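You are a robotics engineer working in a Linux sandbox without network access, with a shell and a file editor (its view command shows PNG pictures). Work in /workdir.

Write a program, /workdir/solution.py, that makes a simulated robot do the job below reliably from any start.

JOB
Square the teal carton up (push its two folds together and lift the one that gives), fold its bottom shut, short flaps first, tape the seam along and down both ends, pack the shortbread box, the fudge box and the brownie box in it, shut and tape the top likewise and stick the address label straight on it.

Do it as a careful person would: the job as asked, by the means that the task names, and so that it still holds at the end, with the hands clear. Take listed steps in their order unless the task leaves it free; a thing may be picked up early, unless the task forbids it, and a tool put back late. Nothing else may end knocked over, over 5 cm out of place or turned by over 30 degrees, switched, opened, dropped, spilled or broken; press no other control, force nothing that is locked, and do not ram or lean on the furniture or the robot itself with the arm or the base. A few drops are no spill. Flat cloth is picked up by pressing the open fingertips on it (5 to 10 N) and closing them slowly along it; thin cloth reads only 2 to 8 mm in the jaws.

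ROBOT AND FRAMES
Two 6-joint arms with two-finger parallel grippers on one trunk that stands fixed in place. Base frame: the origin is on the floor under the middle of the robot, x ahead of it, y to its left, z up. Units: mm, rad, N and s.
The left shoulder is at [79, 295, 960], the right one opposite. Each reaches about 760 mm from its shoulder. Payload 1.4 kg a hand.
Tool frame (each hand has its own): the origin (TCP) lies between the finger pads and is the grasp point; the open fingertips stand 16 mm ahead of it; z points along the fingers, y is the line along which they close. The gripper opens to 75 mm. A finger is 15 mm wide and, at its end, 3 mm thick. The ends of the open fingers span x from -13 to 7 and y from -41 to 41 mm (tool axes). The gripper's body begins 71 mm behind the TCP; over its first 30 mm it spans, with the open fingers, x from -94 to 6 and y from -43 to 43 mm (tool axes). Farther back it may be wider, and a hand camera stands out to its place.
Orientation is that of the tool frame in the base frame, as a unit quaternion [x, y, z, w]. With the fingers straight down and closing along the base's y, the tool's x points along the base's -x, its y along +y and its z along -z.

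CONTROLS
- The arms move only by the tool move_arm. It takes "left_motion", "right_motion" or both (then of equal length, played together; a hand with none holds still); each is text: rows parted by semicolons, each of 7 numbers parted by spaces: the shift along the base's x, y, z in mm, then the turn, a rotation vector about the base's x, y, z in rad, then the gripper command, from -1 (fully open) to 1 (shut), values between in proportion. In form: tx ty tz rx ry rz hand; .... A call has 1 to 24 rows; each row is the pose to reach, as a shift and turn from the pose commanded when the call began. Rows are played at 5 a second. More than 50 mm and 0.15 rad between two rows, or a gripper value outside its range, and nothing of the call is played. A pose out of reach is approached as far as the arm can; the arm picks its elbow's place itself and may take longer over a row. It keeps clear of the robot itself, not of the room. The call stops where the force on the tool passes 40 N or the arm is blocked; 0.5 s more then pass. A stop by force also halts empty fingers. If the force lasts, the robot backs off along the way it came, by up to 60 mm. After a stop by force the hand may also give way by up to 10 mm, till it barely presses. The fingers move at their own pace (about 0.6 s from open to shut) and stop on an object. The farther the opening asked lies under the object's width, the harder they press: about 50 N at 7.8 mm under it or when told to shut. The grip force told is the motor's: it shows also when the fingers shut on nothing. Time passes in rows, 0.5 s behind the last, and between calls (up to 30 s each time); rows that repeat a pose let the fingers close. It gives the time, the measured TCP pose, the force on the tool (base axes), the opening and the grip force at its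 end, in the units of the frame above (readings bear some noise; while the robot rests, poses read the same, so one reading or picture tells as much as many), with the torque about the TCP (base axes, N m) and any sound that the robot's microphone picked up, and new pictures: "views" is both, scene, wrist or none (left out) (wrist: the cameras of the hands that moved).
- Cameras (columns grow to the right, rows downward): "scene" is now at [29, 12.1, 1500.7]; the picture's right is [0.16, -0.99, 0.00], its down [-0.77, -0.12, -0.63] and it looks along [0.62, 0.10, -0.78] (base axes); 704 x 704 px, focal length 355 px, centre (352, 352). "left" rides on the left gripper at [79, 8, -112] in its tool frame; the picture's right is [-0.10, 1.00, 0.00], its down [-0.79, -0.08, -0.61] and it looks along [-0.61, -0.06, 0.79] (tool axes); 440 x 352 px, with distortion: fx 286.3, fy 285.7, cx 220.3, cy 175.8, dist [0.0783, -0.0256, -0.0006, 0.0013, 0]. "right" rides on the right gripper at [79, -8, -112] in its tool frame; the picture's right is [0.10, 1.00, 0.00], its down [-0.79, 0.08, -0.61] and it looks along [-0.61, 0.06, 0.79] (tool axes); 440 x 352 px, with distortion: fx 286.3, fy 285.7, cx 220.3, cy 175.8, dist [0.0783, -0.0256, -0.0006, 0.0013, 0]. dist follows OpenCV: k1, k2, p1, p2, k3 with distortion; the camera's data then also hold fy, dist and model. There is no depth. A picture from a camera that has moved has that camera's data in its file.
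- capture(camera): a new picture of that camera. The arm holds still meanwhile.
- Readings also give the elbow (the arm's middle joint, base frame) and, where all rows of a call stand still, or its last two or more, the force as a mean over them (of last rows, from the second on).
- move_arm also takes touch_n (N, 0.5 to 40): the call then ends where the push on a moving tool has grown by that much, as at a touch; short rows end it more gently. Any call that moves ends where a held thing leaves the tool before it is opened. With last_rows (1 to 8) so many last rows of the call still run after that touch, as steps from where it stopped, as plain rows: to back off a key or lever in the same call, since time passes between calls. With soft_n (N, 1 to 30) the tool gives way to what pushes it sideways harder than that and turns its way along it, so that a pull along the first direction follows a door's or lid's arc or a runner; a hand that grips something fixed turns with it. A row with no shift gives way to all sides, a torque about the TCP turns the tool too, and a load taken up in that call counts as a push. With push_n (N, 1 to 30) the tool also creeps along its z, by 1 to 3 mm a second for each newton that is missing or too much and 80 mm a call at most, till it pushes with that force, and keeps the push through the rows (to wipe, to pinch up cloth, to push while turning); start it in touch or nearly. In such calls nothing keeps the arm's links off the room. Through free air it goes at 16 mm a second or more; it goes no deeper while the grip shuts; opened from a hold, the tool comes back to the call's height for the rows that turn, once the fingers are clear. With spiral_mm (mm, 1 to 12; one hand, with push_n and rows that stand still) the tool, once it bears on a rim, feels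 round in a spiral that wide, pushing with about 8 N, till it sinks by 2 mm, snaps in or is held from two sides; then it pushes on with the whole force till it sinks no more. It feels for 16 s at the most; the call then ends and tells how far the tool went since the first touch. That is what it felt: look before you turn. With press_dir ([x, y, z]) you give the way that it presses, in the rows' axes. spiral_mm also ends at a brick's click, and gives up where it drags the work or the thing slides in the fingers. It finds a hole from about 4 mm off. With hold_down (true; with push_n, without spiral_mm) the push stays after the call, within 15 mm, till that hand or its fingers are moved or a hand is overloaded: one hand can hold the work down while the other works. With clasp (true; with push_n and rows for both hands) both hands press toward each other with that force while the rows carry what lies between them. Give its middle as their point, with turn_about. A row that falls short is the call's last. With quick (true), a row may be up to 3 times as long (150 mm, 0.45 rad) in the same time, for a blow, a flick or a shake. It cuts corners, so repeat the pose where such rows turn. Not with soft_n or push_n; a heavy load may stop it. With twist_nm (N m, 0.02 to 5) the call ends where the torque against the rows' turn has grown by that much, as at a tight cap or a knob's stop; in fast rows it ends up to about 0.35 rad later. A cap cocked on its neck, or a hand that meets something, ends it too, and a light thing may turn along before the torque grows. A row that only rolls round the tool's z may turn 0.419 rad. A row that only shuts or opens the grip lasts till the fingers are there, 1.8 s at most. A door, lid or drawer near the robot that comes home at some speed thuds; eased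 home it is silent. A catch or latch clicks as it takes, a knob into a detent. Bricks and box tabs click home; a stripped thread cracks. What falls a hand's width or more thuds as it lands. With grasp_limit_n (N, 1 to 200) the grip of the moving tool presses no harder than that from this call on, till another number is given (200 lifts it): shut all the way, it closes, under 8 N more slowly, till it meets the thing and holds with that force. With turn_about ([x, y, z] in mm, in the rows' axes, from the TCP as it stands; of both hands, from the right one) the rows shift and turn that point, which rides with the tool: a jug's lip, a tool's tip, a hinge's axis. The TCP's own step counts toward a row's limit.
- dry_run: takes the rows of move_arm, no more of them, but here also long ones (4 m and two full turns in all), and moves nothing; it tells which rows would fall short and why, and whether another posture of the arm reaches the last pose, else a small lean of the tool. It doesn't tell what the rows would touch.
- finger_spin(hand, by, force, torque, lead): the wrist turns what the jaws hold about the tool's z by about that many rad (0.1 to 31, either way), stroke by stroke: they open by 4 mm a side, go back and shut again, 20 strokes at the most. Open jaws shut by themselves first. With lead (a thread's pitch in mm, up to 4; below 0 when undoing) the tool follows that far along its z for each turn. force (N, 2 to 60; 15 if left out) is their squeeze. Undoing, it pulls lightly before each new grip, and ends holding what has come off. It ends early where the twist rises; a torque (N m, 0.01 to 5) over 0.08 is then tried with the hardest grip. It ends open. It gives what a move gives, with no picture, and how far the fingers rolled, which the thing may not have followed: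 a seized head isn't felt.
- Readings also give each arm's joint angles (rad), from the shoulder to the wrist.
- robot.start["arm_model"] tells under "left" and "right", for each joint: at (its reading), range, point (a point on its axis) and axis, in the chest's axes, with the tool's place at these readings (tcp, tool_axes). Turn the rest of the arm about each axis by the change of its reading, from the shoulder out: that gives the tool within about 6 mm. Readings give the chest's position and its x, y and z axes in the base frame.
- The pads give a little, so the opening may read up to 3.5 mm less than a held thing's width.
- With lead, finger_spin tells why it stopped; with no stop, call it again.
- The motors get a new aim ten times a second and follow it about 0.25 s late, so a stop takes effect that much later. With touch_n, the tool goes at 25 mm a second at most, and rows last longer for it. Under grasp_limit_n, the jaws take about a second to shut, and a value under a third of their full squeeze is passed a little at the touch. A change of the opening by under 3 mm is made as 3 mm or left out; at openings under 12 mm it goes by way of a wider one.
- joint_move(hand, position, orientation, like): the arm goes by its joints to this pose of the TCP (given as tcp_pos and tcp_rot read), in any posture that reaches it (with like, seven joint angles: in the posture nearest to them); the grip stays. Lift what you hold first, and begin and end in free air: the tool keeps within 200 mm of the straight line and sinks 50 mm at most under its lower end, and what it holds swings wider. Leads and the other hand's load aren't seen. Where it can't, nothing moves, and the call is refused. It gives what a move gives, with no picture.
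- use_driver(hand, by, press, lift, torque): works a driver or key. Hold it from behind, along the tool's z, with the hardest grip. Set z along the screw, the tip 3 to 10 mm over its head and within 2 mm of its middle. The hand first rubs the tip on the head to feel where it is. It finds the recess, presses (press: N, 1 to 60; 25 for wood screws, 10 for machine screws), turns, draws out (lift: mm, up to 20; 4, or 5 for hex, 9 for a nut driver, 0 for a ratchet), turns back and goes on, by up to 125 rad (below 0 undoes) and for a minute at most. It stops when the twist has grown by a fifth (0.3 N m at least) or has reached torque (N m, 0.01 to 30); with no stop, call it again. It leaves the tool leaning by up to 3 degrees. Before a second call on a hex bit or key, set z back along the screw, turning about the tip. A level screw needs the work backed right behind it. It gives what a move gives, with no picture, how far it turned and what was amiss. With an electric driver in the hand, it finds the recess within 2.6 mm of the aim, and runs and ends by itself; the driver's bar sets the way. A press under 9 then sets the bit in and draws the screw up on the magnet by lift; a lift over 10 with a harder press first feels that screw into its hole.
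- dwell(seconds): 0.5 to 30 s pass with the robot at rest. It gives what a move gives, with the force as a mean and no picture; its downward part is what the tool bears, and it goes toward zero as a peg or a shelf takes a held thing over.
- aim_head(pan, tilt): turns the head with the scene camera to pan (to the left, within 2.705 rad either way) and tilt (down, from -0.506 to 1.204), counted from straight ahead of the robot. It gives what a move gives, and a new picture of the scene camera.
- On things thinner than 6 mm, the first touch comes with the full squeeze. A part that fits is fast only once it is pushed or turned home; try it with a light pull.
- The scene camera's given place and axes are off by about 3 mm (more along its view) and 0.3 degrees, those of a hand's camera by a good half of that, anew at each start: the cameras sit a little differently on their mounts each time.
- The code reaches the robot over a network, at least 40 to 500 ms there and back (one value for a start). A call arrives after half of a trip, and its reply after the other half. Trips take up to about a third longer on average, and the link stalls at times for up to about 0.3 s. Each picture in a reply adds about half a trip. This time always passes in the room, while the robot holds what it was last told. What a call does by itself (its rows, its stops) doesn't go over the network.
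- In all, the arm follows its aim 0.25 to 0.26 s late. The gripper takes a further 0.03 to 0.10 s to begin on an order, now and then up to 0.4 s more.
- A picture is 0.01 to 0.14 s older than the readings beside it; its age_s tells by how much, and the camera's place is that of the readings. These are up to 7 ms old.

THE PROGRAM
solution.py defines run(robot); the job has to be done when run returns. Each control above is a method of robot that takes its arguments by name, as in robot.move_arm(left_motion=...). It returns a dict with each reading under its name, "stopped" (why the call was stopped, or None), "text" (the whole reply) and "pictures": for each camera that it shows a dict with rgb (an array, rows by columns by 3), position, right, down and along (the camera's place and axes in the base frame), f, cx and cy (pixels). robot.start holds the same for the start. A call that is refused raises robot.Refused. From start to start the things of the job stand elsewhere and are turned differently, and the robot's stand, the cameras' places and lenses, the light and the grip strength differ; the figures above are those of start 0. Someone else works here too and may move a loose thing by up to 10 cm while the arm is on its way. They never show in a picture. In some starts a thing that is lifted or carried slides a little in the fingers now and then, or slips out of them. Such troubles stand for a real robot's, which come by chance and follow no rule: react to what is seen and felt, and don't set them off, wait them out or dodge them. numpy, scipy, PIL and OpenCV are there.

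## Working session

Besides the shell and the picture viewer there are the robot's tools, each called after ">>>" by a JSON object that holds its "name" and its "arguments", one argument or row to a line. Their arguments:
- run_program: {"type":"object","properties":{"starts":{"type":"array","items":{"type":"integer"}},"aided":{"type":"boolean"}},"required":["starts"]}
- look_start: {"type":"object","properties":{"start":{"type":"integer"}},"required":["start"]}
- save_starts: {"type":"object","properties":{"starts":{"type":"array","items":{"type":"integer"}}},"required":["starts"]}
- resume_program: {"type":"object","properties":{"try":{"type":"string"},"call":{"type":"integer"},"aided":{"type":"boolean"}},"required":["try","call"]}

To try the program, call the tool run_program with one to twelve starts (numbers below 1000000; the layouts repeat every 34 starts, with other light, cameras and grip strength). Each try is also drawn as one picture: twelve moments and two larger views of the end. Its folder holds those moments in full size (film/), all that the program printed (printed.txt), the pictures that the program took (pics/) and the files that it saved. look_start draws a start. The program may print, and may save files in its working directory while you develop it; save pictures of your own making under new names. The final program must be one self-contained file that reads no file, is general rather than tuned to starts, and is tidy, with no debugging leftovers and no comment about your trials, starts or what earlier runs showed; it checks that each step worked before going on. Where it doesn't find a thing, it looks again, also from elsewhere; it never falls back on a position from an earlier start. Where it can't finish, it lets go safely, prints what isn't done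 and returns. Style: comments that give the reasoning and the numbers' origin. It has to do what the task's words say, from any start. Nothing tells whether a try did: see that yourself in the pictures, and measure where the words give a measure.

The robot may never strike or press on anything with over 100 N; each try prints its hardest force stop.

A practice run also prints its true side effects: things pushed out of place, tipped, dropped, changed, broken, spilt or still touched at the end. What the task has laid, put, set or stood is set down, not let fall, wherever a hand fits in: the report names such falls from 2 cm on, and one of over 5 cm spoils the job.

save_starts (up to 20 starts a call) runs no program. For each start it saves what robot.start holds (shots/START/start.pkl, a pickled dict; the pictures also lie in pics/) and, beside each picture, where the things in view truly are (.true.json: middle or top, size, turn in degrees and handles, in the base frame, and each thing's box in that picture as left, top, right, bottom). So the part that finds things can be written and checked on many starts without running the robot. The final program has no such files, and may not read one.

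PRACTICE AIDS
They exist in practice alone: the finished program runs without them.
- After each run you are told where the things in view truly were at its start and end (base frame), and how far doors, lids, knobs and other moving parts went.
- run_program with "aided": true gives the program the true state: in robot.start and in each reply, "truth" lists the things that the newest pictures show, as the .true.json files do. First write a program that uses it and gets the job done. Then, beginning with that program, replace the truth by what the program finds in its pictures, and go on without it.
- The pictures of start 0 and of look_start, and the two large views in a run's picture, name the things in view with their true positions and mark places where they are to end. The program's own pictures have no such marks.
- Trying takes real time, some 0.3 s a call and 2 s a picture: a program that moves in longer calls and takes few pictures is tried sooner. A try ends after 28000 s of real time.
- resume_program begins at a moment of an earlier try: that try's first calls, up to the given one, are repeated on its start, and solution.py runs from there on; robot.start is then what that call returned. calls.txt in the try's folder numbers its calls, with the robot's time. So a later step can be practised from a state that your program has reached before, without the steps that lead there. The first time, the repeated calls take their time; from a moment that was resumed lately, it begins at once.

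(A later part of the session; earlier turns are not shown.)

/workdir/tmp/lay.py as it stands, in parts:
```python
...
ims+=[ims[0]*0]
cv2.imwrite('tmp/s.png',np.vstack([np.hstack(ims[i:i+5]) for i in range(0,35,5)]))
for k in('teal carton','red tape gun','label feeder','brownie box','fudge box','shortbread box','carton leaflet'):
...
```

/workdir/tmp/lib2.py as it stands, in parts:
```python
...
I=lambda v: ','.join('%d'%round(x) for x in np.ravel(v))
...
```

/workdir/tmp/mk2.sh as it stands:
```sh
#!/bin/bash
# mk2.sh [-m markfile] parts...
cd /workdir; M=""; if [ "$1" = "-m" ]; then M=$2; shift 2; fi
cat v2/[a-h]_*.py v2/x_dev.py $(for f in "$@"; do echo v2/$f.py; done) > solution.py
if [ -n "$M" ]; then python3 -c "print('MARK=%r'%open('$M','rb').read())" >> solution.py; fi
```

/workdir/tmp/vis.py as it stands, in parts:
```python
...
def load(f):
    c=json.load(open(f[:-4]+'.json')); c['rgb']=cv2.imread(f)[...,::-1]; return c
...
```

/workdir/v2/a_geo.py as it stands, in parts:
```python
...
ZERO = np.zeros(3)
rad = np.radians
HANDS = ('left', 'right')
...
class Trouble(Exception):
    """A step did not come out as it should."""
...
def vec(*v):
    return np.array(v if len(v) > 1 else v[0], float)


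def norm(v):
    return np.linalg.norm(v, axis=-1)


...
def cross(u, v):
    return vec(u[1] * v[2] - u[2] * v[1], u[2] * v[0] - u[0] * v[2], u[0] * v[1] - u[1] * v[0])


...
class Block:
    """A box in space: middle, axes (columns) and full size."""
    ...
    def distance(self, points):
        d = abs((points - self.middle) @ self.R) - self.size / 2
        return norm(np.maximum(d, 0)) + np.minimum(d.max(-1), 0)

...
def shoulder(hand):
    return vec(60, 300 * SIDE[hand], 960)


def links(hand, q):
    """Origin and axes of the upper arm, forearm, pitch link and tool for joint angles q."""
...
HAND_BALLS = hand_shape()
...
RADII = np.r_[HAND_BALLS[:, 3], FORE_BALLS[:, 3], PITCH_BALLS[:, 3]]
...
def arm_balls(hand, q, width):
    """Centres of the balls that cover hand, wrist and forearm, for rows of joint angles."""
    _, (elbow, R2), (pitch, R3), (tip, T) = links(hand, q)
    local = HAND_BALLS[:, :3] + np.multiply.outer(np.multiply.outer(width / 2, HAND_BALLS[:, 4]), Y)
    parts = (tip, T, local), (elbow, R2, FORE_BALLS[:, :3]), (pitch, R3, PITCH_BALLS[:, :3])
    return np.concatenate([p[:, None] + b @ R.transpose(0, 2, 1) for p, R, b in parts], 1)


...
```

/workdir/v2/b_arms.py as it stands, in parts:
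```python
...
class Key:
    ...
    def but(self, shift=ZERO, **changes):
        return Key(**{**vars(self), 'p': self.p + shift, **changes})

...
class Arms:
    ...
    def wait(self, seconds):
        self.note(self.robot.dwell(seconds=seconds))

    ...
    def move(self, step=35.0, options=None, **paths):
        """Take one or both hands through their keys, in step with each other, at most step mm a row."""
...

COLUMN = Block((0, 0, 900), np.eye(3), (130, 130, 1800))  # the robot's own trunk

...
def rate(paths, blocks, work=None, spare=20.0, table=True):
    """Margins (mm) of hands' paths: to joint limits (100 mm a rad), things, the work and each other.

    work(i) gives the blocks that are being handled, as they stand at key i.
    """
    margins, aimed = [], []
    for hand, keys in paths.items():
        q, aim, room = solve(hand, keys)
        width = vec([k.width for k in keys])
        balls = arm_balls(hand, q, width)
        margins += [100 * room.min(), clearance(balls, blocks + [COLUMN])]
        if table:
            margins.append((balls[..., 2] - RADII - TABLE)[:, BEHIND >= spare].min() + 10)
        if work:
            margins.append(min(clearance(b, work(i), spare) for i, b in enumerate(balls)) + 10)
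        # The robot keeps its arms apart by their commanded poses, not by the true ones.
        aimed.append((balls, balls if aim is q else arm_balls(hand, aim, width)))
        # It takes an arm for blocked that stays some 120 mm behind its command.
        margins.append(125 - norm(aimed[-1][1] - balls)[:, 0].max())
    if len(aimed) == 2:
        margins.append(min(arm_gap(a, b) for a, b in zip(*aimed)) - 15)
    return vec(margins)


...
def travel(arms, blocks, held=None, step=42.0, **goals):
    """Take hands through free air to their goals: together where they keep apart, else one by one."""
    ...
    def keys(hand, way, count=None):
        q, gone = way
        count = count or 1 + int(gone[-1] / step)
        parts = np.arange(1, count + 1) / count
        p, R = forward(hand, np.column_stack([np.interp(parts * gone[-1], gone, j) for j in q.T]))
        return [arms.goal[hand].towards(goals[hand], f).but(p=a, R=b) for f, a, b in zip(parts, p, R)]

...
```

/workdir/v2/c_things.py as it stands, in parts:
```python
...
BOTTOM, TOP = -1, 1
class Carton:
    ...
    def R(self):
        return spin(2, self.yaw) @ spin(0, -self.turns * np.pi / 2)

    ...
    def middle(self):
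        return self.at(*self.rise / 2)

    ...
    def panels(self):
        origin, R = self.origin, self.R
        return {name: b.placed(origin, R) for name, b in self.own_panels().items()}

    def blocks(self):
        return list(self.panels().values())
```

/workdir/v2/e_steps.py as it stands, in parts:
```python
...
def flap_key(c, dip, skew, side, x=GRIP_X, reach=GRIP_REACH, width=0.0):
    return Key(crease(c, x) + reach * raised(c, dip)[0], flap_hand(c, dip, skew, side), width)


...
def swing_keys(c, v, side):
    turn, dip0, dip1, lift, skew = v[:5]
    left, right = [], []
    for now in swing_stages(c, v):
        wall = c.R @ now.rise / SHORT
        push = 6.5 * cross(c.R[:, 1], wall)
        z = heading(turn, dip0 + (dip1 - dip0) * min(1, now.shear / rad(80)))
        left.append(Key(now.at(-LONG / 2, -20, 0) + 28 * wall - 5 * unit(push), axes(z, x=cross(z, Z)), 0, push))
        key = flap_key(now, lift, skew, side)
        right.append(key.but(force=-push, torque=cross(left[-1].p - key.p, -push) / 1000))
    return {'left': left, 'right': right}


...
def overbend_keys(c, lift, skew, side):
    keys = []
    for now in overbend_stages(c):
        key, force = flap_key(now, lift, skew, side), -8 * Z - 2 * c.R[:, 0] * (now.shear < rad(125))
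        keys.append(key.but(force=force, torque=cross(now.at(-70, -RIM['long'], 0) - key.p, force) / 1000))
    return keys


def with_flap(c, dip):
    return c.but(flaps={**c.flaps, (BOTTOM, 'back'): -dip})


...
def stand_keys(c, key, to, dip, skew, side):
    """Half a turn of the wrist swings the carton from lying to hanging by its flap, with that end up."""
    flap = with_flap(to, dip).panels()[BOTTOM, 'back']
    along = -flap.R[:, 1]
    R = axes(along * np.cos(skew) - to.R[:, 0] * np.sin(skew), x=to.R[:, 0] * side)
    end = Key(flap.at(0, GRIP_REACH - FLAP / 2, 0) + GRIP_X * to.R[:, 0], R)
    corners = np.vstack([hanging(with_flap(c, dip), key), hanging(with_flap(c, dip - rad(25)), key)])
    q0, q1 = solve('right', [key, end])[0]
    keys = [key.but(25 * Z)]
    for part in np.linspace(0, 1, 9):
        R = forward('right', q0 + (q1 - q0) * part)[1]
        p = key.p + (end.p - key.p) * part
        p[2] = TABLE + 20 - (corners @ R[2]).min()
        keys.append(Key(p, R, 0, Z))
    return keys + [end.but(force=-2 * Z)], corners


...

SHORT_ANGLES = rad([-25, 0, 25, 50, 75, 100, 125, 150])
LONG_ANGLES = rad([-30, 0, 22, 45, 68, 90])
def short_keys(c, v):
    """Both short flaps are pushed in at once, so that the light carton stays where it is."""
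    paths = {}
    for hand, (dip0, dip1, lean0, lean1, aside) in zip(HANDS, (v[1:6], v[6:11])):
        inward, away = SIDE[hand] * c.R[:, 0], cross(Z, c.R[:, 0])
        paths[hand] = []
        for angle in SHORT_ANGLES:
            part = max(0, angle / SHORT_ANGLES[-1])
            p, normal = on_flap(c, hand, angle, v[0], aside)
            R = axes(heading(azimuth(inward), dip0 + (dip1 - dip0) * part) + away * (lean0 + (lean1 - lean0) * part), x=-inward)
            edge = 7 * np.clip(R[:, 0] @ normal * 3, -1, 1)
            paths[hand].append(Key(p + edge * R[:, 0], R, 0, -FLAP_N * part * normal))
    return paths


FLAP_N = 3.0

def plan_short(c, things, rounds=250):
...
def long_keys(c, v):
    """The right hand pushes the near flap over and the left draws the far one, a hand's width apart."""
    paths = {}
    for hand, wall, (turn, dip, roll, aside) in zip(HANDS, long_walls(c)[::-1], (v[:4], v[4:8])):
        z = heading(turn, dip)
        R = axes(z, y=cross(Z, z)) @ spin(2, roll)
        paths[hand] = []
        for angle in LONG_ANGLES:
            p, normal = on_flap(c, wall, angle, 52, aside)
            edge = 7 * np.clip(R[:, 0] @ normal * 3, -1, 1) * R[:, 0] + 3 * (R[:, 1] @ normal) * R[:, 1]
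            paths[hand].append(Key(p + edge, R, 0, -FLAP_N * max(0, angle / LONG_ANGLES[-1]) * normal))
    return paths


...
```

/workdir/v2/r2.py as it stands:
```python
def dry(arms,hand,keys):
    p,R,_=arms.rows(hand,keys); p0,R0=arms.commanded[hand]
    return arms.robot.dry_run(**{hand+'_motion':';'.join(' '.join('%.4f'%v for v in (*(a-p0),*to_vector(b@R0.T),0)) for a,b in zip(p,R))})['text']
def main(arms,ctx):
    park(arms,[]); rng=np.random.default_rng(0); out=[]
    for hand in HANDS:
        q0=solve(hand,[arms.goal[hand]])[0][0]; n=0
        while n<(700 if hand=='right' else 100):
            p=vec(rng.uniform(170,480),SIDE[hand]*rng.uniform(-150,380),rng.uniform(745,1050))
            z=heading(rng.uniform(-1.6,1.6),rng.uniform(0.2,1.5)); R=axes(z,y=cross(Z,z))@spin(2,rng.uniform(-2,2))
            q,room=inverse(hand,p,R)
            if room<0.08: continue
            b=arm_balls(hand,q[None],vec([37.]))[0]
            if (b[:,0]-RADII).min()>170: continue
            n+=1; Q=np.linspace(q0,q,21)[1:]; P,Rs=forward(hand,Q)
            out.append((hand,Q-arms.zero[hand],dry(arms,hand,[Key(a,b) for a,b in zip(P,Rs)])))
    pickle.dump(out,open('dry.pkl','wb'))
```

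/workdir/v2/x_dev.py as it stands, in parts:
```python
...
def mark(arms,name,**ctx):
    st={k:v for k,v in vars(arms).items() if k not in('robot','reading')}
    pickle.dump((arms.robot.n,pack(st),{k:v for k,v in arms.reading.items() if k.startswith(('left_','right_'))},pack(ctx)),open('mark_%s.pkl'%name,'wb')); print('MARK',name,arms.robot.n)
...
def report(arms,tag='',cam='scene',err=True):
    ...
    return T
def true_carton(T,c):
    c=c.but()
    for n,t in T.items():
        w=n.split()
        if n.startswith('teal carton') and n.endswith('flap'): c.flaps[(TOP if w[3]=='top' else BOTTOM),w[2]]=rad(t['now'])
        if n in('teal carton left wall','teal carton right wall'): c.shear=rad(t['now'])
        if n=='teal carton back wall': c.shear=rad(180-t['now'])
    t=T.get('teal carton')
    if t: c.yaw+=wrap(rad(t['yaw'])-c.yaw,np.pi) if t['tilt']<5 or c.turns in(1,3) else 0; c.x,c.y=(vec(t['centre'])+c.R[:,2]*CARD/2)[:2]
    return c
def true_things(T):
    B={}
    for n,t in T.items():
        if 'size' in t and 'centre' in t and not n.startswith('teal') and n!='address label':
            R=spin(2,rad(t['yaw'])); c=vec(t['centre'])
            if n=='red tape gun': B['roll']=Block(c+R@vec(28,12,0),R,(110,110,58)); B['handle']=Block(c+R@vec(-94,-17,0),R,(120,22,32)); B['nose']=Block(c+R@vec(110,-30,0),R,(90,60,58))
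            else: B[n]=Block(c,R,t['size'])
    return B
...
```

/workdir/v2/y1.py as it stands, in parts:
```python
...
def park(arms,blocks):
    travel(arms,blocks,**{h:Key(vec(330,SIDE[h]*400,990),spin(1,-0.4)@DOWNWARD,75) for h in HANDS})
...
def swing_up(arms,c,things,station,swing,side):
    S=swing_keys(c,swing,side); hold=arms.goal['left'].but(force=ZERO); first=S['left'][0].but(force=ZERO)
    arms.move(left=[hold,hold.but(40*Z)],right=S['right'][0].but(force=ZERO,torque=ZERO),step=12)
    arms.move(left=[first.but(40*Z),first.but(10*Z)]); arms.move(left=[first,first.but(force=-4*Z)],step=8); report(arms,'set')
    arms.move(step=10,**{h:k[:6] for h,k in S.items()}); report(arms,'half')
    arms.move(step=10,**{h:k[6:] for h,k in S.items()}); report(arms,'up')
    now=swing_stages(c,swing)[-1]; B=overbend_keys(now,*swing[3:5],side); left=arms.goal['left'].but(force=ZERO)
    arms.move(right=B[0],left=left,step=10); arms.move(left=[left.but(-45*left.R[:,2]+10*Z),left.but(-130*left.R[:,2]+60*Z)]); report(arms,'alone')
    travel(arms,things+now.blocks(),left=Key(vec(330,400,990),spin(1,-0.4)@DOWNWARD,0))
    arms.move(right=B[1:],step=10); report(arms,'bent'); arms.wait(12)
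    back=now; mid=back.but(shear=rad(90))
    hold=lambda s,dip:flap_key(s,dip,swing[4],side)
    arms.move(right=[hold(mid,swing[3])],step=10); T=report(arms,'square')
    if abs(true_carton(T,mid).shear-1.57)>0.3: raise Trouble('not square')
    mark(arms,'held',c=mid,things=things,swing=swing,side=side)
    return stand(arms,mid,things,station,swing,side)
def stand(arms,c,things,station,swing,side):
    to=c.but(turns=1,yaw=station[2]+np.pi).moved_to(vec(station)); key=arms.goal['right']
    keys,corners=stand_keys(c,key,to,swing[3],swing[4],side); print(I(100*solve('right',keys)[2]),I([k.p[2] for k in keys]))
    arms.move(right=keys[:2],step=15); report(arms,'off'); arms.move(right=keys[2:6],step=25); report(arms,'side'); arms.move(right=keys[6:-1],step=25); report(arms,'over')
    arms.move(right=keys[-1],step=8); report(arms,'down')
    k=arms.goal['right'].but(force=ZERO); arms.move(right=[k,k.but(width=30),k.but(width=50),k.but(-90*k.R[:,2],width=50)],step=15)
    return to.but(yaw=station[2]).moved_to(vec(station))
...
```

```bash
cd /workdir; cat > tmp/t.py <<'E'
exec(open('/workdir/tmp/lib2.py').read())
import re
O=pickle.load(open('runs/040_start24/dry.pkl','rb')); S=[];F=[]
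mir=vec(-1,1,1,1,-1,-1)
for h,Q,t in O:
    m=re.search(r'\(row (\d+): ([^;]*);',t); Q=Q*(mir if h=='left' else 1)
    if m and 'body' in m[2]: i=int(m[1])-1; S.append(Q[i]); F+=list(Q[max(0,i-4):i])
    elif not m: F+=[Q[-1],Q[-4],Q[-8]]
S,F=vec(S),vec(F)
def feats(q):
    b=arm_balls('right',q,np.full(len(q),37.)); (top,R1),(el,R2),(pt,R3),(tip,T)=links('right',q)
    cam=b[:,len(HAND_BALLS)-2:len(HAND_BALLS)].mean(1)
    def seg(P,a,c): 
        d=(c-a)[:,None]; t=np.clip(((P-a[:,None])*d).sum(-1)/(d*d).sum(-1),0,1); return norm(P-a[:,None]-t[...,None]*d)
    n=len(HAND_BALLS); one=np.ones((len(q),1))
    f={'cam-fore':seg(cam[:,None],el+R2@vec(0,0,60),pt)[:,0],'hand-upper':(seg(b[:,:n],top,el)-RADII[:n]).min(1),
       'sh':(seg(b,one*vec(60,-300,880),one*vec(60,-300,960))-RADII).min(1),'col':(seg(b,one*vec(0,0,0),one*vec(0,0,1500))-RADII).min(1),
       'bar':(seg(b,one*vec(0,-300,880),one*vec(0,300,880))-RADII).min(1)}
    return f,cam
fs,cs=feats(S); ff,cf=feats(F); left=np.ones(len(S),bool)
for k in fs:
    th=np.percentile(ff[k],0.2); print(k,'free min %.0f %.0f'%(ff[k].min(),th),'explains',(fs[k]<th+8).sum()); left&=~(fs[k]<th+8)
print(left.sum(),len(S))
for i in np.where(left)[0][:16]: print(S[i],I([fs[k][i] for k in fs]),I(cs[i]))
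import matplotlib
E
python3 tmp/t.py 2>&1 | head -30
```

```text
cam-fore free min 106 125 explains 1
hand-upper free min 28 37 explains 19
sh free min 40 53 explains 15
col free min 32 45 explains 3
bar free min 41 76 explains 14
75 108
[ 0.87  0.24  2.61 -0.19  0.14 -0.97] 183,194,165,183,179 271,-202,845
[ 1.23  0.81  1.61  0.66 -0.96  0.72] 197,272,231,105,154 161,15,821
[ 0.42  0.41  2.53  0.07 -0.81  0.02] 172,132,109,248,167 181,-281,849
[ 1.09  0.49  2.05  0.99 -0.52  0.27] 179,114,148,146,126 133,-151,949
[ 0.96  0.3   2.14  0.82 -0.13  0.57] 181,143,165,138,109 111,-118,946
[ 1.25  0.52  2.5  -0.5  -0.96 -0.5 ] 145,191,180,104,105 188,-154,846
[ 0.74  0.27  2.48 -0.16  0.27  0.57] 169,200,196,165,137 156,-105,868
[ 1.37  0.05  2.19  0.76 -0.44 -0.04] 175,114,137,70,122 115,-157,987
[ 1.19  0.66  1.8   0.58 -0.04 -0.91] 176,271,229,118,152 272,-45,890
[ 1.16  0.44  2.36  0.43 -0.61  0.12] 178,121,116,126,104 126,-185,877
[ 0.84  0.12  2.5   0.37 -0.   -1.58] 178,184,190,193,162 321,-201,921
[-0.82  0.05  2.64  0.44  0.43 -0.57] 188,88,73,286,106 87,-393,881
[ 1.32  0.4   2.42 -0.04 -0.73 -0.66] 148,176,182,84,105 194,-146,901
[ 1.08  0.06  2.51  0.06 -0.17  0.34] 180,159,158,145,91 113,-129,879
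[ 0.83 -0.02  2.54  0.58 -0.25  1.51] 190,158,166,119,97 115,-73,907
[ 0.94 -0.07  2.48  0.5  -0.16  1.55] 186,177,192,91,99 104,-35,942
Traceback (most recent call last):
  File "/workdir/tmp/t.py", line 25, in <module>
    import matplotlib
ModuleNotFoundError: No module named 'matplotlib'
```

```bash
cd /workdir; cat >> tmp/t.py <<'E'
E
sed -i '/^fs,cs=/,$d' tmp/t.py; cat >> tmp/t.py <<'E'
from scipy.spatial import cKDTree
B=lambda q: arm_balls('right',q,np.full(len(q),37.))
bs,bf=B(S),B(F); n=len(HAND_BALLS)
ids=[0,n-20,n-10,n-8,n-1,n,n+2,n+5]
im=np.full((620,1240,3),255,'uint8')
for k,(i,name) in enumerate([(1,'tip'),(n-8,'wrist'),(n-1,'cam'),(n,'pitch')]):
    for b,col in((bf,(180,180,180)),(bs,(0,0,255))):
        for p in b[:,i]:
            if p[0]<430:
                cv2.circle(im,(int(k*310+p[0]*.65+20),int(300-(p[2]-700)*.5)),2,col,-1); cv2.circle(im,(int(k*310+p[0]*.65+20),int(400-p[1]*.35)),2,col,-1)
    cv2.putText(im,name,(k*310+20,15),0,.6,(0,0,0))
cv2.imwrite('tmp/s.png',im)
print([t for h,Q,t in O if 'body' in t][0])
E
python3 tmp/t.py
```

```text
left hand would fall short: row 20 (row 20: the arm would meet the robot's body; short by 5.0 mm and 0.017 rad; no clear posture reaches the last pose from here; it does with the tool turned by [0.087, 0.227, -0.087] rad about the base axes)
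```

View /workdir/tmp/s.png

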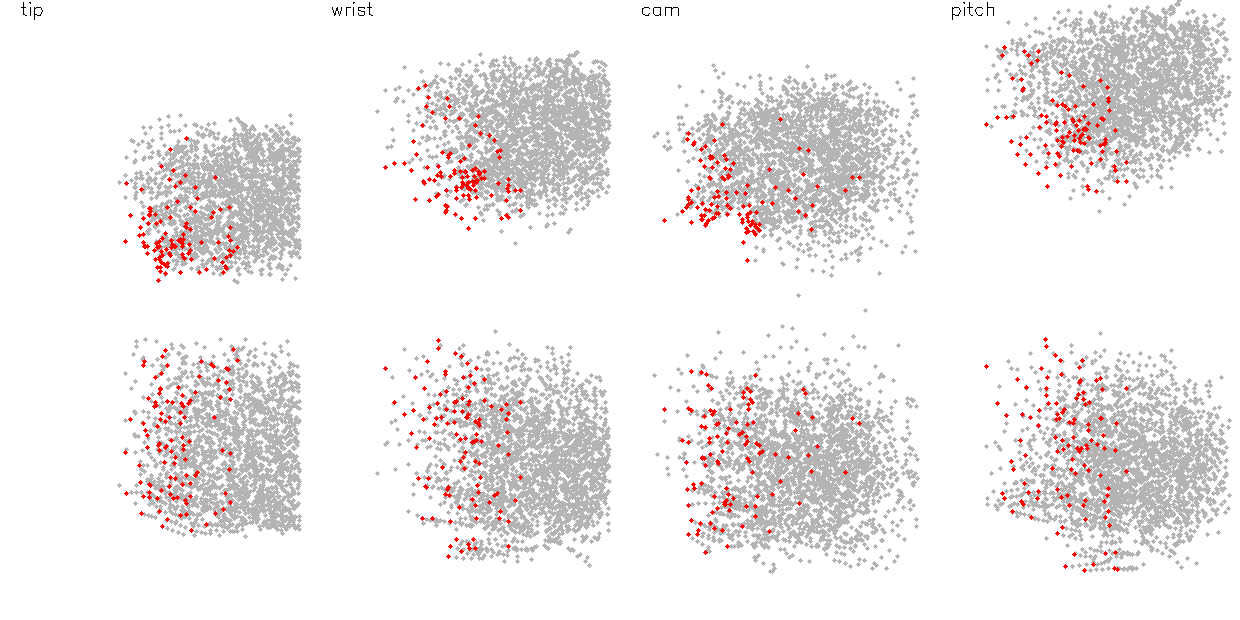

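```bash
cd /workdir; sed -i '/^ids=/,$d' tmp/t.py; cat >> tmp/t.py <<'E'
from scipy.optimize import minimize
def gap(b,x):
    blk=Block((x[0]-200,0,(x[1]+x[2])/2),np.eye(3),(400,2*x[3],abs(x[1]-x[2])))
    return (blk.distance(b)-RADII).min(1)-x[4]
def cost(x): return np.log1p(np.maximum(0,gap(bs,x))/5).sum()*2+np.log1p(np.maximum(0,-gap(bf,x))/5).sum()
near=(bf[...,0]-RADII).min(1)<230; bf=bf[near]; Fn=F[near]
for x0 in([150,880,800,450,10],[160,850,700,450,10],[130,890,860,450,30]):
    r=minimize(cost,x0,method='Nelder-Mead',options=dict(maxfev=400,initial_simplex=np.vstack([x0,x0+20*np.eye(5)]))); x=r.x; print(x,r.fun,(gap(bs,x)>10).sum(),(gap(bf,x)<-10).sum())
fs,cs=feats(S); ff,_=feats(Fn); g=gap(bs,x)
for i in np.where(g>10)[0]: print(S[i],round(g[i]),I([fs[k][i] for k in fs]),I(cs[i]))
E
python3 tmp/t.py | head -40
```

```text
[185.03 871.17 831.53 446.54 -10.51] 146.70857874916268 22 7
[190.91 876.93 750.53 398.2  -16.94] 148.22039031520185 23 7
[172.45 852.81 841.08 488.14   4.75] 148.91982424686202 24 6
[ 0.01 -0.98  2.73  0.43 -0.24 -0.1 ] 73 176,44,62,259,137 137,-324,950
[ 1.58  0.63  1.69  0.87 -1.15  0.45] 16 187,210,228,15,62 78,-27,912
[ 0.86 -0.78  2.39  1.16 -0.67  0.12] 110 163,28,58,209,154 77,-307,1038
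[ 0.68 -0.99  2.4   0.99 -0.44  0.34] 141 181,42,53,238,142 75,-265,1022
[-0.82  0.    2.36  1.21  1.01 -0.69] 75 194,34,59,272,137 108,-356,980
[ 0.15 -0.27  2.45  0.86 -0.07 -0.11] 41 176,39,59,249,153 132,-307,990
[-0.02 -0.59  2.52  0.82  0.07 -0.24] 64 179,29,45,246,138 114,-329,986
[-0.02 -0.46  2.55  0.67  0.28 -0.14] 76 179,35,55,242,139 134,-306,962
[ 0.52 -0.84  2.44  1.24 -0.05 -0.88] 74 171,57,74,229,165 134,-375,1053
[ 0.25 -0.2   2.51  0.74 -0.58  0.29] 63 183,39,59,250,136 135,-277,953
[ 1.29 -0.16  2.9  -0.59 -0.23 -1.19] 10 166,139,91,98,96 232,-162,925
[ 0.22 -0.98  2.65  0.72  0.16 -0.37] 83 181,24,39,259,125 117,-327,965
[-0.52 -0.47  2.71  0.88  0.77 -0.81] 18 198,37,32,197,82 82,-352,915
[ 0.18 -0.64  2.52  0.67  0.15 -0.12] 103 178,42,61,264,150 136,-293,981
[ 0.48 -0.76  2.39  1.1  -0.54  0.47] 107 184,37,54,244,142 83,-260,1017
[ 1.19  0.27  2.87 -1.27 -0.23 -1.5 ] 19 164,166,102,134,97 274,-132,935
[-0.98 -0.08  2.46  0.97  0.66 -0.38] 16 185,27,49,255,121 89,-359,973
[-0.5  -0.83  2.5   1.18  0.39 -1.45] 59 196,64,82,178,169 107,-439,1009
[ 1.03 -0.98  2.46  0.87 -0.92  0.47] 126 189,40,55,188,136 96,-247,1002
[-0.1  -0.24  2.51  0.69  0.    0.01] 57 178,42,62,240,143 139,-306,960
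[ 0.46 -0.27  2.38  1.04 -0.17 -0.02] 29 170,37,67,252,163 119,-284,1020
[-0.31 -0.13  2.54  0.65  0.88  0.03] 69 169,48,66,245,146 143,-285,967
[ 0.26 -0.81  2.47  0.99 -0.14  0.41] 82 178,40,52,238,136 82,-249,1010
[-0.48 -1.03  2.65  1.03  0.15  1.66] 70 170,60,79,180,157 211,-228,1057
```

```bash
cd /workdir; python3 - <<'E'
s=open('v2/b_arms.py').read()
s=s.replace("""COLUMN = Block((0, 0, 900), np.eye(3), (130, 130, 1800))  # the robot's own trunk""","""# The robot's column, plate and shoulders, as large as dry_run shows it to take them, less 8 mm.
BODY = [Block((0, 0, 1200), np.eye(3), (110, 110, 700)), Block((0, 0, 849), np.eye(3), (340, 960, 30))] + [
    Block(shoulder(hand), np.eye(3), (120, 110, 200)) for hand in HANDS]""")
s=s.replace("blocks + [COLUMN]","blocks + BODY")
open('v2/b_arms.py','w').write(s)
E
tmp/mk2.sh y1 r1; python3 tmp/fake2.py 24
```

```text
.  square -95,59,43,-9 -17,17 41,51,24,49,32,84,28,39,21,27 53,41,41,29,96,58,77,56,46,50,40,81,81,145,80,42,56,50 -90,84,30,46,-9 81,0
dz -11.0 11,3,-18
[16 14 0.3] [39 21 0.2] . pried 3.2 . edge grip . bent . let go 3.2 . grip MARK grip 19
. set . half . up . alone . bent . square MARK held 36
88,86,90,79,73,73,80,92,81,50,50 938,933,965,991,1010,1019,1017,1004,982,954,934
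. off . side . over . down . stood {}
MARK stood 47

sim 79 s, cpu 7 s
```

>>> {"name": "run_program", "arguments": {
  "starts": [24],
  "aided": true
}}

```text
start 24: the program ran to its end; ended at 87 s after 42 calls; force stops 0; side effects: oc carton back bottom is still touched; picture: runs/041_start24/film.png
truly, at the start (base frame, mm): teal carton middle [475.0, -55.0, 742.0], turned -90.0 degrees; shortbread box middle [335.0, 226.0, 759.0], turned 105.0 degrees; teal carton inside top [430.0, -55.0, 818.0], turned -90.0 degrees; fudge box middle [483.0, 241.0, 756.0], turned 157.0 degrees; brownie box middle [641.0, -105.0, 758.0], turned -86.0 degrees; address label middle [593.0, 195.0, 815.0], turned -90.0 degrees; teal carton back bottom flap middle [386.0, -205.0, 751.0], turned to 0.0 degrees (shut 90.0, open 0.0); teal carton front bottom flap middle [386.0, -55.0, 742.0], turned to 0.0 degrees (shut 90.0, open 0.0); teal carton left bottom flap middle [390.0, -25.0, 748.0], turned to 0.0 degrees (shut 90.0, open 0.0); teal carton back wall middle [475.0, -205.0, 751.0], turned to 178.0 degrees (shut 90.0, open 0.0); swirl lollipop middle [448.0, 408.0, 779.0], turned -90.0 degrees; peppermint stick middle [401.0, 408.0, 772.0], turned 0.0 degrees; teal carton left wall middle [475.0, -25.0, 748.0], turned to 2.0 degrees (shut 90.0, open 0.0); teal carton back top flap middle [564.0, -205.0, 751.0], turned to 0.0 degrees (shut 90.0, open 0.0); green-dotted tree biscuit middle [555.0, 386.0, 783.0], turned 0.0 degrees; label feeder middle [631.0, 195.0, 777.0], turned -90.0 degrees
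truly, at the end (base frame, mm): teal carton middle [479.0, -194.0, 744.0], turned -92.0 degrees; shortbread box middle [335.0, 226.0, 759.0], turned 105.0 degrees; fudge box middle [483.0, 241.0, 756.0], turned 157.0 degrees; brownie box middle [656.0, -108.0, 758.0], turned -89.0 degrees; address label middle [593.0, 195.0, 815.0], turned -90.0 degrees; teal carton back bottom flap middle [409.0, -134.0, 917.0], turned to -46.7 degrees (shut 90.0, open 0.0); teal carton back wall middle [485.0, -137.0, 886.0], turned to 68.2 degrees (shut 90.0, open 0.0); teal carton left bottom flap middle [400.0, -56.0, 817.0], turned to 0.0 degrees (shut 90.0, open 0.0); teal carton left wall middle [485.0, -59.0, 814.0], turned to 111.8 degrees (shut 90.0, open 0.0); teal carton back top flap middle [574.0, -140.0, 884.0], turned to 0.0 degrees (shut 90.0, open 0.0); teal carton front bottom flap middle [390.0, -191.0, 747.0], turned to 0.0 degrees (shut 90.0, open 0.0); teal carton left top flap middle [570.0, -62.0, 811.0], turned to 0.1 degrees (shut 90.0, open 0.0); swirl lollipop middle [448.0, 408.0, 779.0], turned -90.0 degrees; peppermint stick middle [401.0, 408.0, 772.0], turned 0.0 degrees; teal carton front top flap middle [568.0, -197.0, 742.0], turned to 1.8 degrees (shut 90.0, open 0.0); gingerbread roof middle [555.0, 430.0, 792.0], turned 0.0 degrees
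truly, parts that move: teal carton back bottom flap turns from 90 (shut) to 0 (open) degrees: 0 at the start, -59 to 0.5 on the way, -46.7 at the end; teal carton front bottom flap turns from 90 (shut) to 0 (open) degrees: 0 at the start, 0 to 0 on the way, 0 at the end; teal carton left bottom flap turns from 90 (shut) to 0 (open) degrees: 0 at the start, 0 to 0 on the way, 0 at the end; teal carton back wall turns from 90 (shut) to 0 (open) degrees: 178 at the start, 45 to 178 on the way, 68.2 at the end; teal carton left wall turns from 90 (shut) to 0 (open) degrees: 2 at the start, 2 to 135 on the way, 111.8 at the end; teal carton back top flap turns from 90 (shut) to 0 (open) degrees: 0 at the start, 0 to 0 on the way, 0 at the end; teal carton left top flap turns from 90 (shut) to 0 (open) degrees: 0 at the start, 0 to 0.3 on the way, 0.1 at the end; teal carton front top flap turns from 90 (shut) to 0 (open) degrees: 0 at the start, 0 to 1.8 on the way, 1.8 at the end
 L e0,-1,0 f-0.3,0.1,0.5 R e1,-2,1 f0.3,0.1,-1.0 # | 475,-55,742 y-90 t0
square -96,58,43,-8 -13,18 39,74,22,48,32,84,30,39,22,27 54,64,41,29,96,63,92,60,52,49,41,88,86,148,81,42,56,50 -89,72,30,50,-8 81,0
dz 4.8 hover R e-2,-3,-2 f1.1,0.1,-0.7 touch R e-5,0,-1 f4.9,-1.1,-4.2 3,0,1
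[0 0 2.2] [2 6 3.6] [5 8 5.1] [11 11 6.3] [18 13 6.8] [25 15 6.9] [35 18 7.0] pried L e-5,0,0 f-1.5,0.0,-15.3 R e7,-4,11 f6.1,1.4,3.8 # bbf=-30 lw=2 | 480,-57,742 y-88 t0
2.8 edge grip L e-5,1,0 f-1.5,-0.1,-15.8 R e1,-3,2 f0.5,0.3,-3.8 # bbf=-41 lw=2 | 480,-57,742 y-88 t0
bent L e-5,1,0 f-1.5,-0.1,-15.8 R e1,-3,2 f-0.3,0.3,-4.0 # bbf=-58 lw=2 | 480,-57,742 y-88 t0
let go L e-5,1,0 f-1.4,-0.1,-15.8 R e-1,-3,0 f1.3,-0.1,-2.0 # bbf=-31 lw=2 | 480,-57,742 y-88 t0
2.8 grip L e-5,1,0 f-1.5,-0.1,-15.8 R e0,-1,5 f1.7,-0.4,-2.5 # bbf=-41 lw=2 | 480,-57,742 y-88 t0
MARK grip 24
set L e0,3,-3 f-0.2,-0.2,-3.4 R e3,0,4 f0.4,-0.2,-2.0 # bbf=-48 lw=2 | 481,-57,743 y-88 t1
half L e8,4,-3 f-1.3,-5.2,-2.2 R e14,17,17 f3.1,6.3,-4.5 # bbf=-45 lw=57 | 493,-81,743 y-88 t1
up L e-5,-13,9 f0.1,-1.4,1.8 R e10,43,8 f-0.7,2.5,-3.0 # bbf=-45 lw=132 | 492,-143,758 y-89 t8
alone L e0,-2,-3 f-1.3,1.7,0.4 R e-8,18,-19 f0.8,-0.6,-5.7 # bbf=-53 lw=129 | 475,-181,742 y-89 t0
bent L e0,1,3 f0.7,0.0,-2.1 R e-4,-10,6 f3.6,2.5,-13.0 # bbf=-48 lw=135 | 474,-169,751 y-93 t5
square L e-1,1,2 f0.8,-0.0,-1.8 R e3,5,3 f-0.8,-0.9,-0.1 # bbf=-46 lw=111 | 479,-194,744 y-92 t2
TROUBLE not square [909, 978, 943, 957]
```

```bash
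cd /workdir; python3 - <<'E'
s=open('v2/e_steps.py').read()
s=s.replace("push = 6.5 * cross(c.R[:, 1], wall)","push = (5 - 1.1 * now.shear) * cross(c.R[:, 1], wall)")
s=s.replace("-8 * Z - 2 * c.R[:, 0] * (now.shear < rad(125))","-5 * Z - c.R[:, 0] * (now.shear < rad(125))")
open('v2/e_steps.py','w').write(s)
s=open('v2/y1.py').read()
s=s.replace("arms.wait(12)","arms.wait(8)")
s=s.replace("""T=report(arms,'square')
    if abs(true_carton(T,mid).shear-1.57)>0.3: raise Trouble('not square')
""","""T=report(arms,'square')
    arms.move(right=arms.goal['right'].but(20*Z,force=Z)); report(arms,'hang'); arms.wait(4); report(arms,'hang')
""")
s=s.replace("key=arms.goal['right']\n","key=flap_key(c,swing[3],swing[4],side)\n")
open('v2/y1.py','w').write(s)
open('v2/r3.py','w').write('''def main(arms,ctx):
    things=ctx['things']
    c=swing_up(arms,ctx['c'],things,(470,-110,rad(-75)),ctx['swing'],ctx['side']); park(arms,things+c.blocks()); T=report(arms,'stood'); B=true_things(T)
    c=true_carton(T,c); print(vars(c))
    mark(arms,'stood',c=c,B=B)
''')
E
tmp/mk2.sh -m runs/041_start24/mark_grip.pkl y1 r3; python3 tmp/fake2.py 24
```

```text
. set . half . up . alone . bent . square . hang . hang MARK held 45
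95,93,85,77,73,75,84,96,74,49,42 939,934,963,989,1009,1019,1019,1007,984,952,932
. off . side . over . down . stood {'x': np.float64(397.55556302831985), 'y': np.float64(-129.41142838268905), 'yaw': np.float64(-1.3089969389957472), 'turns': 1, 'shear': np.float64(1.5707963267948966), 'flaps': {(-1, 'front'): np.float64(0.0), (-1, 'left'): np.float64(0.0), (-1, 'back'): np.float64(0.0), (-1, 'right'): 0.0, (1, 'front'): 0.0, (1, 'left'): 0.0, (1, 'back'): np.float64(0.0), (1, 'right'): 0.0}}
MARK stood 56

sim 48 s, cpu 0 s
```

>>> {"name": "resume_program", "arguments": {
  "try": "041_start24",
  "call": 24,
  "aided": true
}}

```text
start 24: the program ran to its end; ended at 107 s after 33 calls; force stops 0; side effects: none; picture: runs/042_start24/film.png
truly, at the start (base frame, mm): teal carton middle [475.0, -55.0, 742.0], turned -90.0 degrees; shortbread box middle [335.0, 226.0, 759.0], turned 105.0 degrees; teal carton inside top [430.0, -55.0, 818.0], turned -90.0 degrees; fudge box middle [483.0, 241.0, 756.0], turned 157.0 degrees; brownie box middle [641.0, -105.0, 758.0], turned -86.0 degrees; address label middle [593.0, 195.0, 815.0], turned -90.0 degrees; teal carton back bottom flap middle [386.0, -205.0, 751.0], turned to 0.0 degrees (shut 90.0, open 0.0); teal carton front bottom flap middle [386.0, -55.0, 742.0], turned to 0.0 degrees (shut 90.0, open 0.0); teal carton left bottom flap middle [390.0, -25.0, 748.0], turned to 0.0 degrees (shut 90.0, open 0.0); teal carton back wall middle [475.0, -205.0, 751.0], turned to 178.0 degrees (shut 90.0, open 0.0); swirl lollipop middle [448.0, 408.0, 779.0], turned -90.0 degrees; peppermint stick middle [401.0, 408.0, 772.0], turned 0.0 degrees; teal carton left wall middle [475.0, -25.0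, 748.0], turned to 2.0 degrees (shut 90.0, open 0.0); teal carton back top flap middle [564.0, -205.0, 751.0], turned to 0.0 degrees (shut 90.0, open 0.0); green-dotted tree biscuit middle [555.0, 386.0, 783.0], turned 0.0 degrees; label feeder middle [631.0, 195.0, 777.0], turned -90.0 degrees
truly, at the end (base frame, mm): teal carton middle [597.0, -76.0, 866.0], turned 104.0 degrees; shortbread box middle [335.0, 226.0, 759.0], turned 105.0 degrees; fudge box middle [483.0, 241.0, 756.0], turned 157.0 degrees; brownie box middle [643.0, -105.0, 758.0], turned -89.0 degrees; address label middle [593.0, 195.0, 815.0], turned -90.0 degrees; swirl lollipop middle [448.0, 408.0, 779.0], turned -90.0 degrees; peppermint stick middle [401.0, 408.0, 772.0], turned 0.0 degrees; teal carton back bottom flap middle [429.0, -121.0, 950.0], turned to -31.5 degrees (shut 90.0, open 0.0); teal carton left bottom flap middle [549.0, -199.0, 951.0], turned to 0.0 degrees (shut 90.0, open 0.0); red tape gun middle [504.0, -428.0, 769.0], turned 5.0 degrees; biscuit holder middle [510.0, 408.0, 755.0], turned -90.0 degrees; gingerbread roof middle [555.0, 430.0, 792.0], turned 0.0 degrees; gingerbread roof middle [555.0, 474.0, 792.0], turned 0.0 degrees; teal carton left wall middle [549.0, -199.0, 866.0], turned to 90.7 degrees (shut 90.0, open 0.0); green-dotted tree biscuit middle [555.0, 386.0, 783.0], turned 0.0 degrees; teal carton back wall middle [448.0, -116.0, 866.0], turned to 89.3 degrees (shut 90.0, open 0.0)
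truly, parts that move: teal carton back bottom flap turns from 90 (shut) to 0 (open) degrees: 0 at the start, -59 to 0.5 on the way, -31.5 at the end; teal carton front bottom flap turns from 90 (shut) to 0 (open) degrees: 0 at the start, 0 to 0.1 on the way, 0.1 at the end; teal carton left bottom flap turns from 90 (shut) to 0 (open) degrees: 0 at the start, 0 to 0 on the way, 0 at the end; teal carton back wall turns from 90 (shut) to 0 (open) degrees: 178 at the start, 45 to 178 on the way, 89.3 at the end; teal carton left wall turns from 90 (shut) to 0 (open) degrees: 2 at the start, 2 to 135 on the way, 90.7 at the end; teal carton back top flap turns from 90 (shut) to 0 (open) degrees: 0 at the start, -0.2 to 0 on the way, -0.2 at the end; teal carton left top flap turns from 90 (shut) to 0 (open) degrees: 0 at the start, 0 to 0.3 on the way, 0.1 at the end; teal carton front top flap turns from 90 (shut) to 0 (open) degrees: 0 at the start, 0 to 1.9 on the way, 1.4 at the end
set L e-1,2,-3 f-0.3,0.3,-3.1 R e3,0,4 f0.4,-0.2,-2.0 # bbf=-48 lw=2 | 481,-57,743 y-88 t1
half L e2,3,-4 f-0.5,-3.4,-1.4 R e7,5,9 f1.9,4.7,-2.8 # bbf=-46 ftf=1 lw=50 | 484,-79,744 y-89 t2
up L e0,-1,3 f0.6,-3.3,0.7 R e6,7,10 f1.3,3.0,-5.5 # bbf=-47 lw=104 | 491,-135,742 y-89 t0
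alone L e-1,-2,-4 f-0.6,1.2,0.4 R e4,7,8 f0.8,-0.1,-8.6 # bbf=-47 lw=104 | 490,-137,742 y-89 t0
bent L e0,1,2 f0.8,0.1,-2.0 R e1,-2,8 f1.4,0.9,-8.3 # bbf=-47 lw=135 | 485,-146,742 y-91 t0
square L e-1,1,2 f0.9,0.1,-2.0 R e3,0,4 f-0.7,-0.1,-1.1 # bbf=-47 lw=108 | 484,-188,742 y-90 t1
hang L e-1,1,2 f0.9,0.1,-2.0 R e4,-3,4 f-1.6,0.5,0.8 # bbf=-42 lw=102 | 469,-174,754 y-90 t6
hang L e-1,0,1 f0.8,0.1,-1.6 R e4,-2,5 f-1.5,0.4,0.7 # bbf=-42 lw=102 | 469,-174,754 y-90 t6
MARK held 45
95,93,85,77,73,75,84,96,74,49,42 939,934,963,989,1009,1019,1019,1007,984,952,932
off L e-1,0,1 f0.8,0.1,-1.6 R e3,-1,5 f-0.4,0.3,-0.1 # bbf=-41 lw=101 | 467,-172,755 y-90 t7
side L e-1,1,1 f0.8,0.0,-1.6 R e-1,-1,-2 f-0.0,-0.1,1.6 # bbf=-33 lw=92 | 487,-19,893 y-177 t70
over L e-2,1,2 f0.9,-0.0,-2.0 R e-2,-2,-4 f2.1,1.8,-0.4 # bbf=-35 lw=91 | 556,-86,905 y104 t103
down L e-2,1,2 f0.9,-0.0,-2.0 R e6,2,8 f-2.1,-1.3,-1.6 # bbf=-43 lw=91 | 564,-84,886 y104 t97
stood L e-2,0,2 f1.0,0.1,-1.9 R e-2,-3,-1 f0.3,0.3,-0.3 # bbf=-31 lw=90 | 597,-76,866 y104 t90
{'x': np.float64(598.698017520983), 'y': np.float64(-75.57663668270058), 'yaw': np.float64(-1.3264502315156903), 'turns': 1, 'shear': np.float64(1.583013631558857), 'flaps': {(-1, 'front'): np.float64(0.0), (-1, 'left'): np.float64(0.0), (-1, 'back'): np.float64(-0.5497787143782138), (-1, 'right'): 0.0, (1, 'front'): 0.0, (1, 'left'): 0.0, (1, 'back'): np.float64(0.0), (1, 'right'): 0.0}}
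MARK stood 56
```

```bash
cd /workdir; python3 - <<'E'
s=open('v2/x_dev.py').read()
a=s.index("def true_carton"); b=s.index("def true_things")
s=s[:a]+'''OPP={'front':'back','back':'front','left':'right','right':'left'}
def true_carton(T,c0):
    out=[]
    for swap in (0,1):
        c=c0.but(); P={}; name=lambda w: OPP[w] if swap else w
        for n,t in T.items():
            w=n.split()
            if not n.startswith('teal carton') or 'centre' not in t: continue
            if n.endswith('flap'): k=(TOP if w[3]=='top' else BOTTOM),name(w[2]); c.flaps[k]=rad(t['now']); P[k]=t['centre']
            elif n.endswith('wall'): c.shear=rad(180-t['now'] if w[2]=='back' else t['now']); P[name(w[2])]=t['centre']
            elif n=='teal carton': P[name('front')]=t['centre']
        def res(v):
            B=c.but(x=v[0],y=v[1],yaw=v[2]).panels()
            return np.r_[np.ravel([B[k].middle[:2]-p[:2] for k,p in P.items()]),0.01*(v[0]-c0.x),0.01*(v[1]-c0.y),3*(v[2]-c0.yaw)]
        r=least_squares(res,[c.x,c.y,c.yaw]); out.append((r.cost+50*abs(r.x[2]-c0.yaw),c.but(x=r.x[0],y=r.x[1],yaw=r.x[2])))
    return min(out,key=lambda o:o[0])[1]
def tell(c): print('carton',I(c.middle),'yaw %.0f shear %.0f'%(np.degrees(c.yaw),np.degrees(c.shear)),I(np.degrees(list(c.flaps.values()))))
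'''+s[b:]
open('v2/x_dev.py','w').write(s)
s=open('v2/e_steps.py').read()
s=s.replace("flap = with_flap(to, dip).panels()[BOTTOM, 'back']","flap = with_flap(to, 0.7 * dip).panels()[BOTTOM, 'back']")
open('v2/e_steps.py','w').write(s)
s=open('v2/y1.py').read()
s=s.replace("""    arms.move(right=arms.goal['right'].but(20*Z,force=Z)); report(arms,'hang'); arms.wait(4); report(arms,'hang')
""","")
s=s.replace("arms.move(right=keys[:2],step=15); report(arms,'off'); arms.move(right=keys[2:6],step=25); report(arms,'side'); arms.move(right=keys[6:-1],step=25); report(arms,'over')","arms.move(right=keys[:-1],step=25); report(arms,'over')")
s+='''def fold_short(arms,c,things):
    K,m,v=plan_short(c,things); print('short',I(m),v)
    travel(arms,things+c.blocks(),**{h:k[0] for h,k in K.items()})
    for i in range(1,len(K['left'])):
        arms.move(step=10,**{h:k[i] for h,k in K.items()}); report(arms,'s%d'%np.degrees(SHORT_ANGLES[i]))
    arms.wait(8); report(arms,'dwelt')
    arms.move(step=20,**{h:[a.but(force=ZERO) for a in k[-2:2:-1]]+[k[3].but(60*Z,force=ZERO)] for h,k in K.items()}); report(arms,'off')
'''
open('v2/y1.py','w').write(s)
s=open('v2/e_steps.py').read()
s=s.replace("-FLAP_N * part * normal))\n    return paths\n\n\nFLAP_N = 3.0","-SHORT_NM * 1000 / v[0] * np.clip(angle / rad(20), 0, 1) * normal))\n    return paths\n\n\nSHORT_NM = 0.2")
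s=s.replace("-FLAP_N * max(0, angle / LONG_ANGLES[-1]) * normal","-0.3 * 1000 / 52 * np.clip(angle / rad(20), 0, 1) * normal")
s=s.replace("SHORT_ANGLES = rad([-25, 0, 25, 50, 75, 100, 125, 150])","SHORT_ANGLES = rad([-25, 0, 22, 45, 68, 90, 112, 135])")
open('v2/e_steps.py','w').write(s)
open('v2/r3.py','w').write('''def main(arms,ctx):
    things=ctx['things']
    c=stand(arms,ctx['c'],things,(450,-90,rad(-85)),ctx['swing'],ctx['side']); park(arms,things+c.blocks()); T=report(arms,'stood'); B=true_things(T)
    c=true_carton(T,c); tell(c)
    mark(arms,'stood',c=c,things=things)
    fold_short(arms,c,things); park(arms,things+c.blocks()); c=true_carton(report(arms,'short'),c); tell(c)
    mark(arms,'short',c=c,things=things)
''')
E
tmp/mk2.sh -m runs/042_start24/mark_held.pkl y1 r3; python3 tmp/fake2.py 24
```

```text
95,93,83,71,62,58,60,66,52,15,15 939,934,961,988,1010,1024,1030,1025,1011,991,936
. over . down . stood carton 450,-90,866 yaw -85 shear 90 0,0,0,0,0,0,0,0
MARK stood 53
short 50,100,157,38,85,42,107,157,31,96,25,23 [37.87  0.52  1.12 -0.04  0.01  0.57  0.86  1.12  0.4   0.02  9.67]
. s0 . s22 . s45 . s68 . s90 . s112 . s135 . dwelt . off . short carton 450,-90,866 yaw -85 shear 90 0,0,0,0,0,0,0,0
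MARK short 74

sim 42 s, cpu 3 s
```

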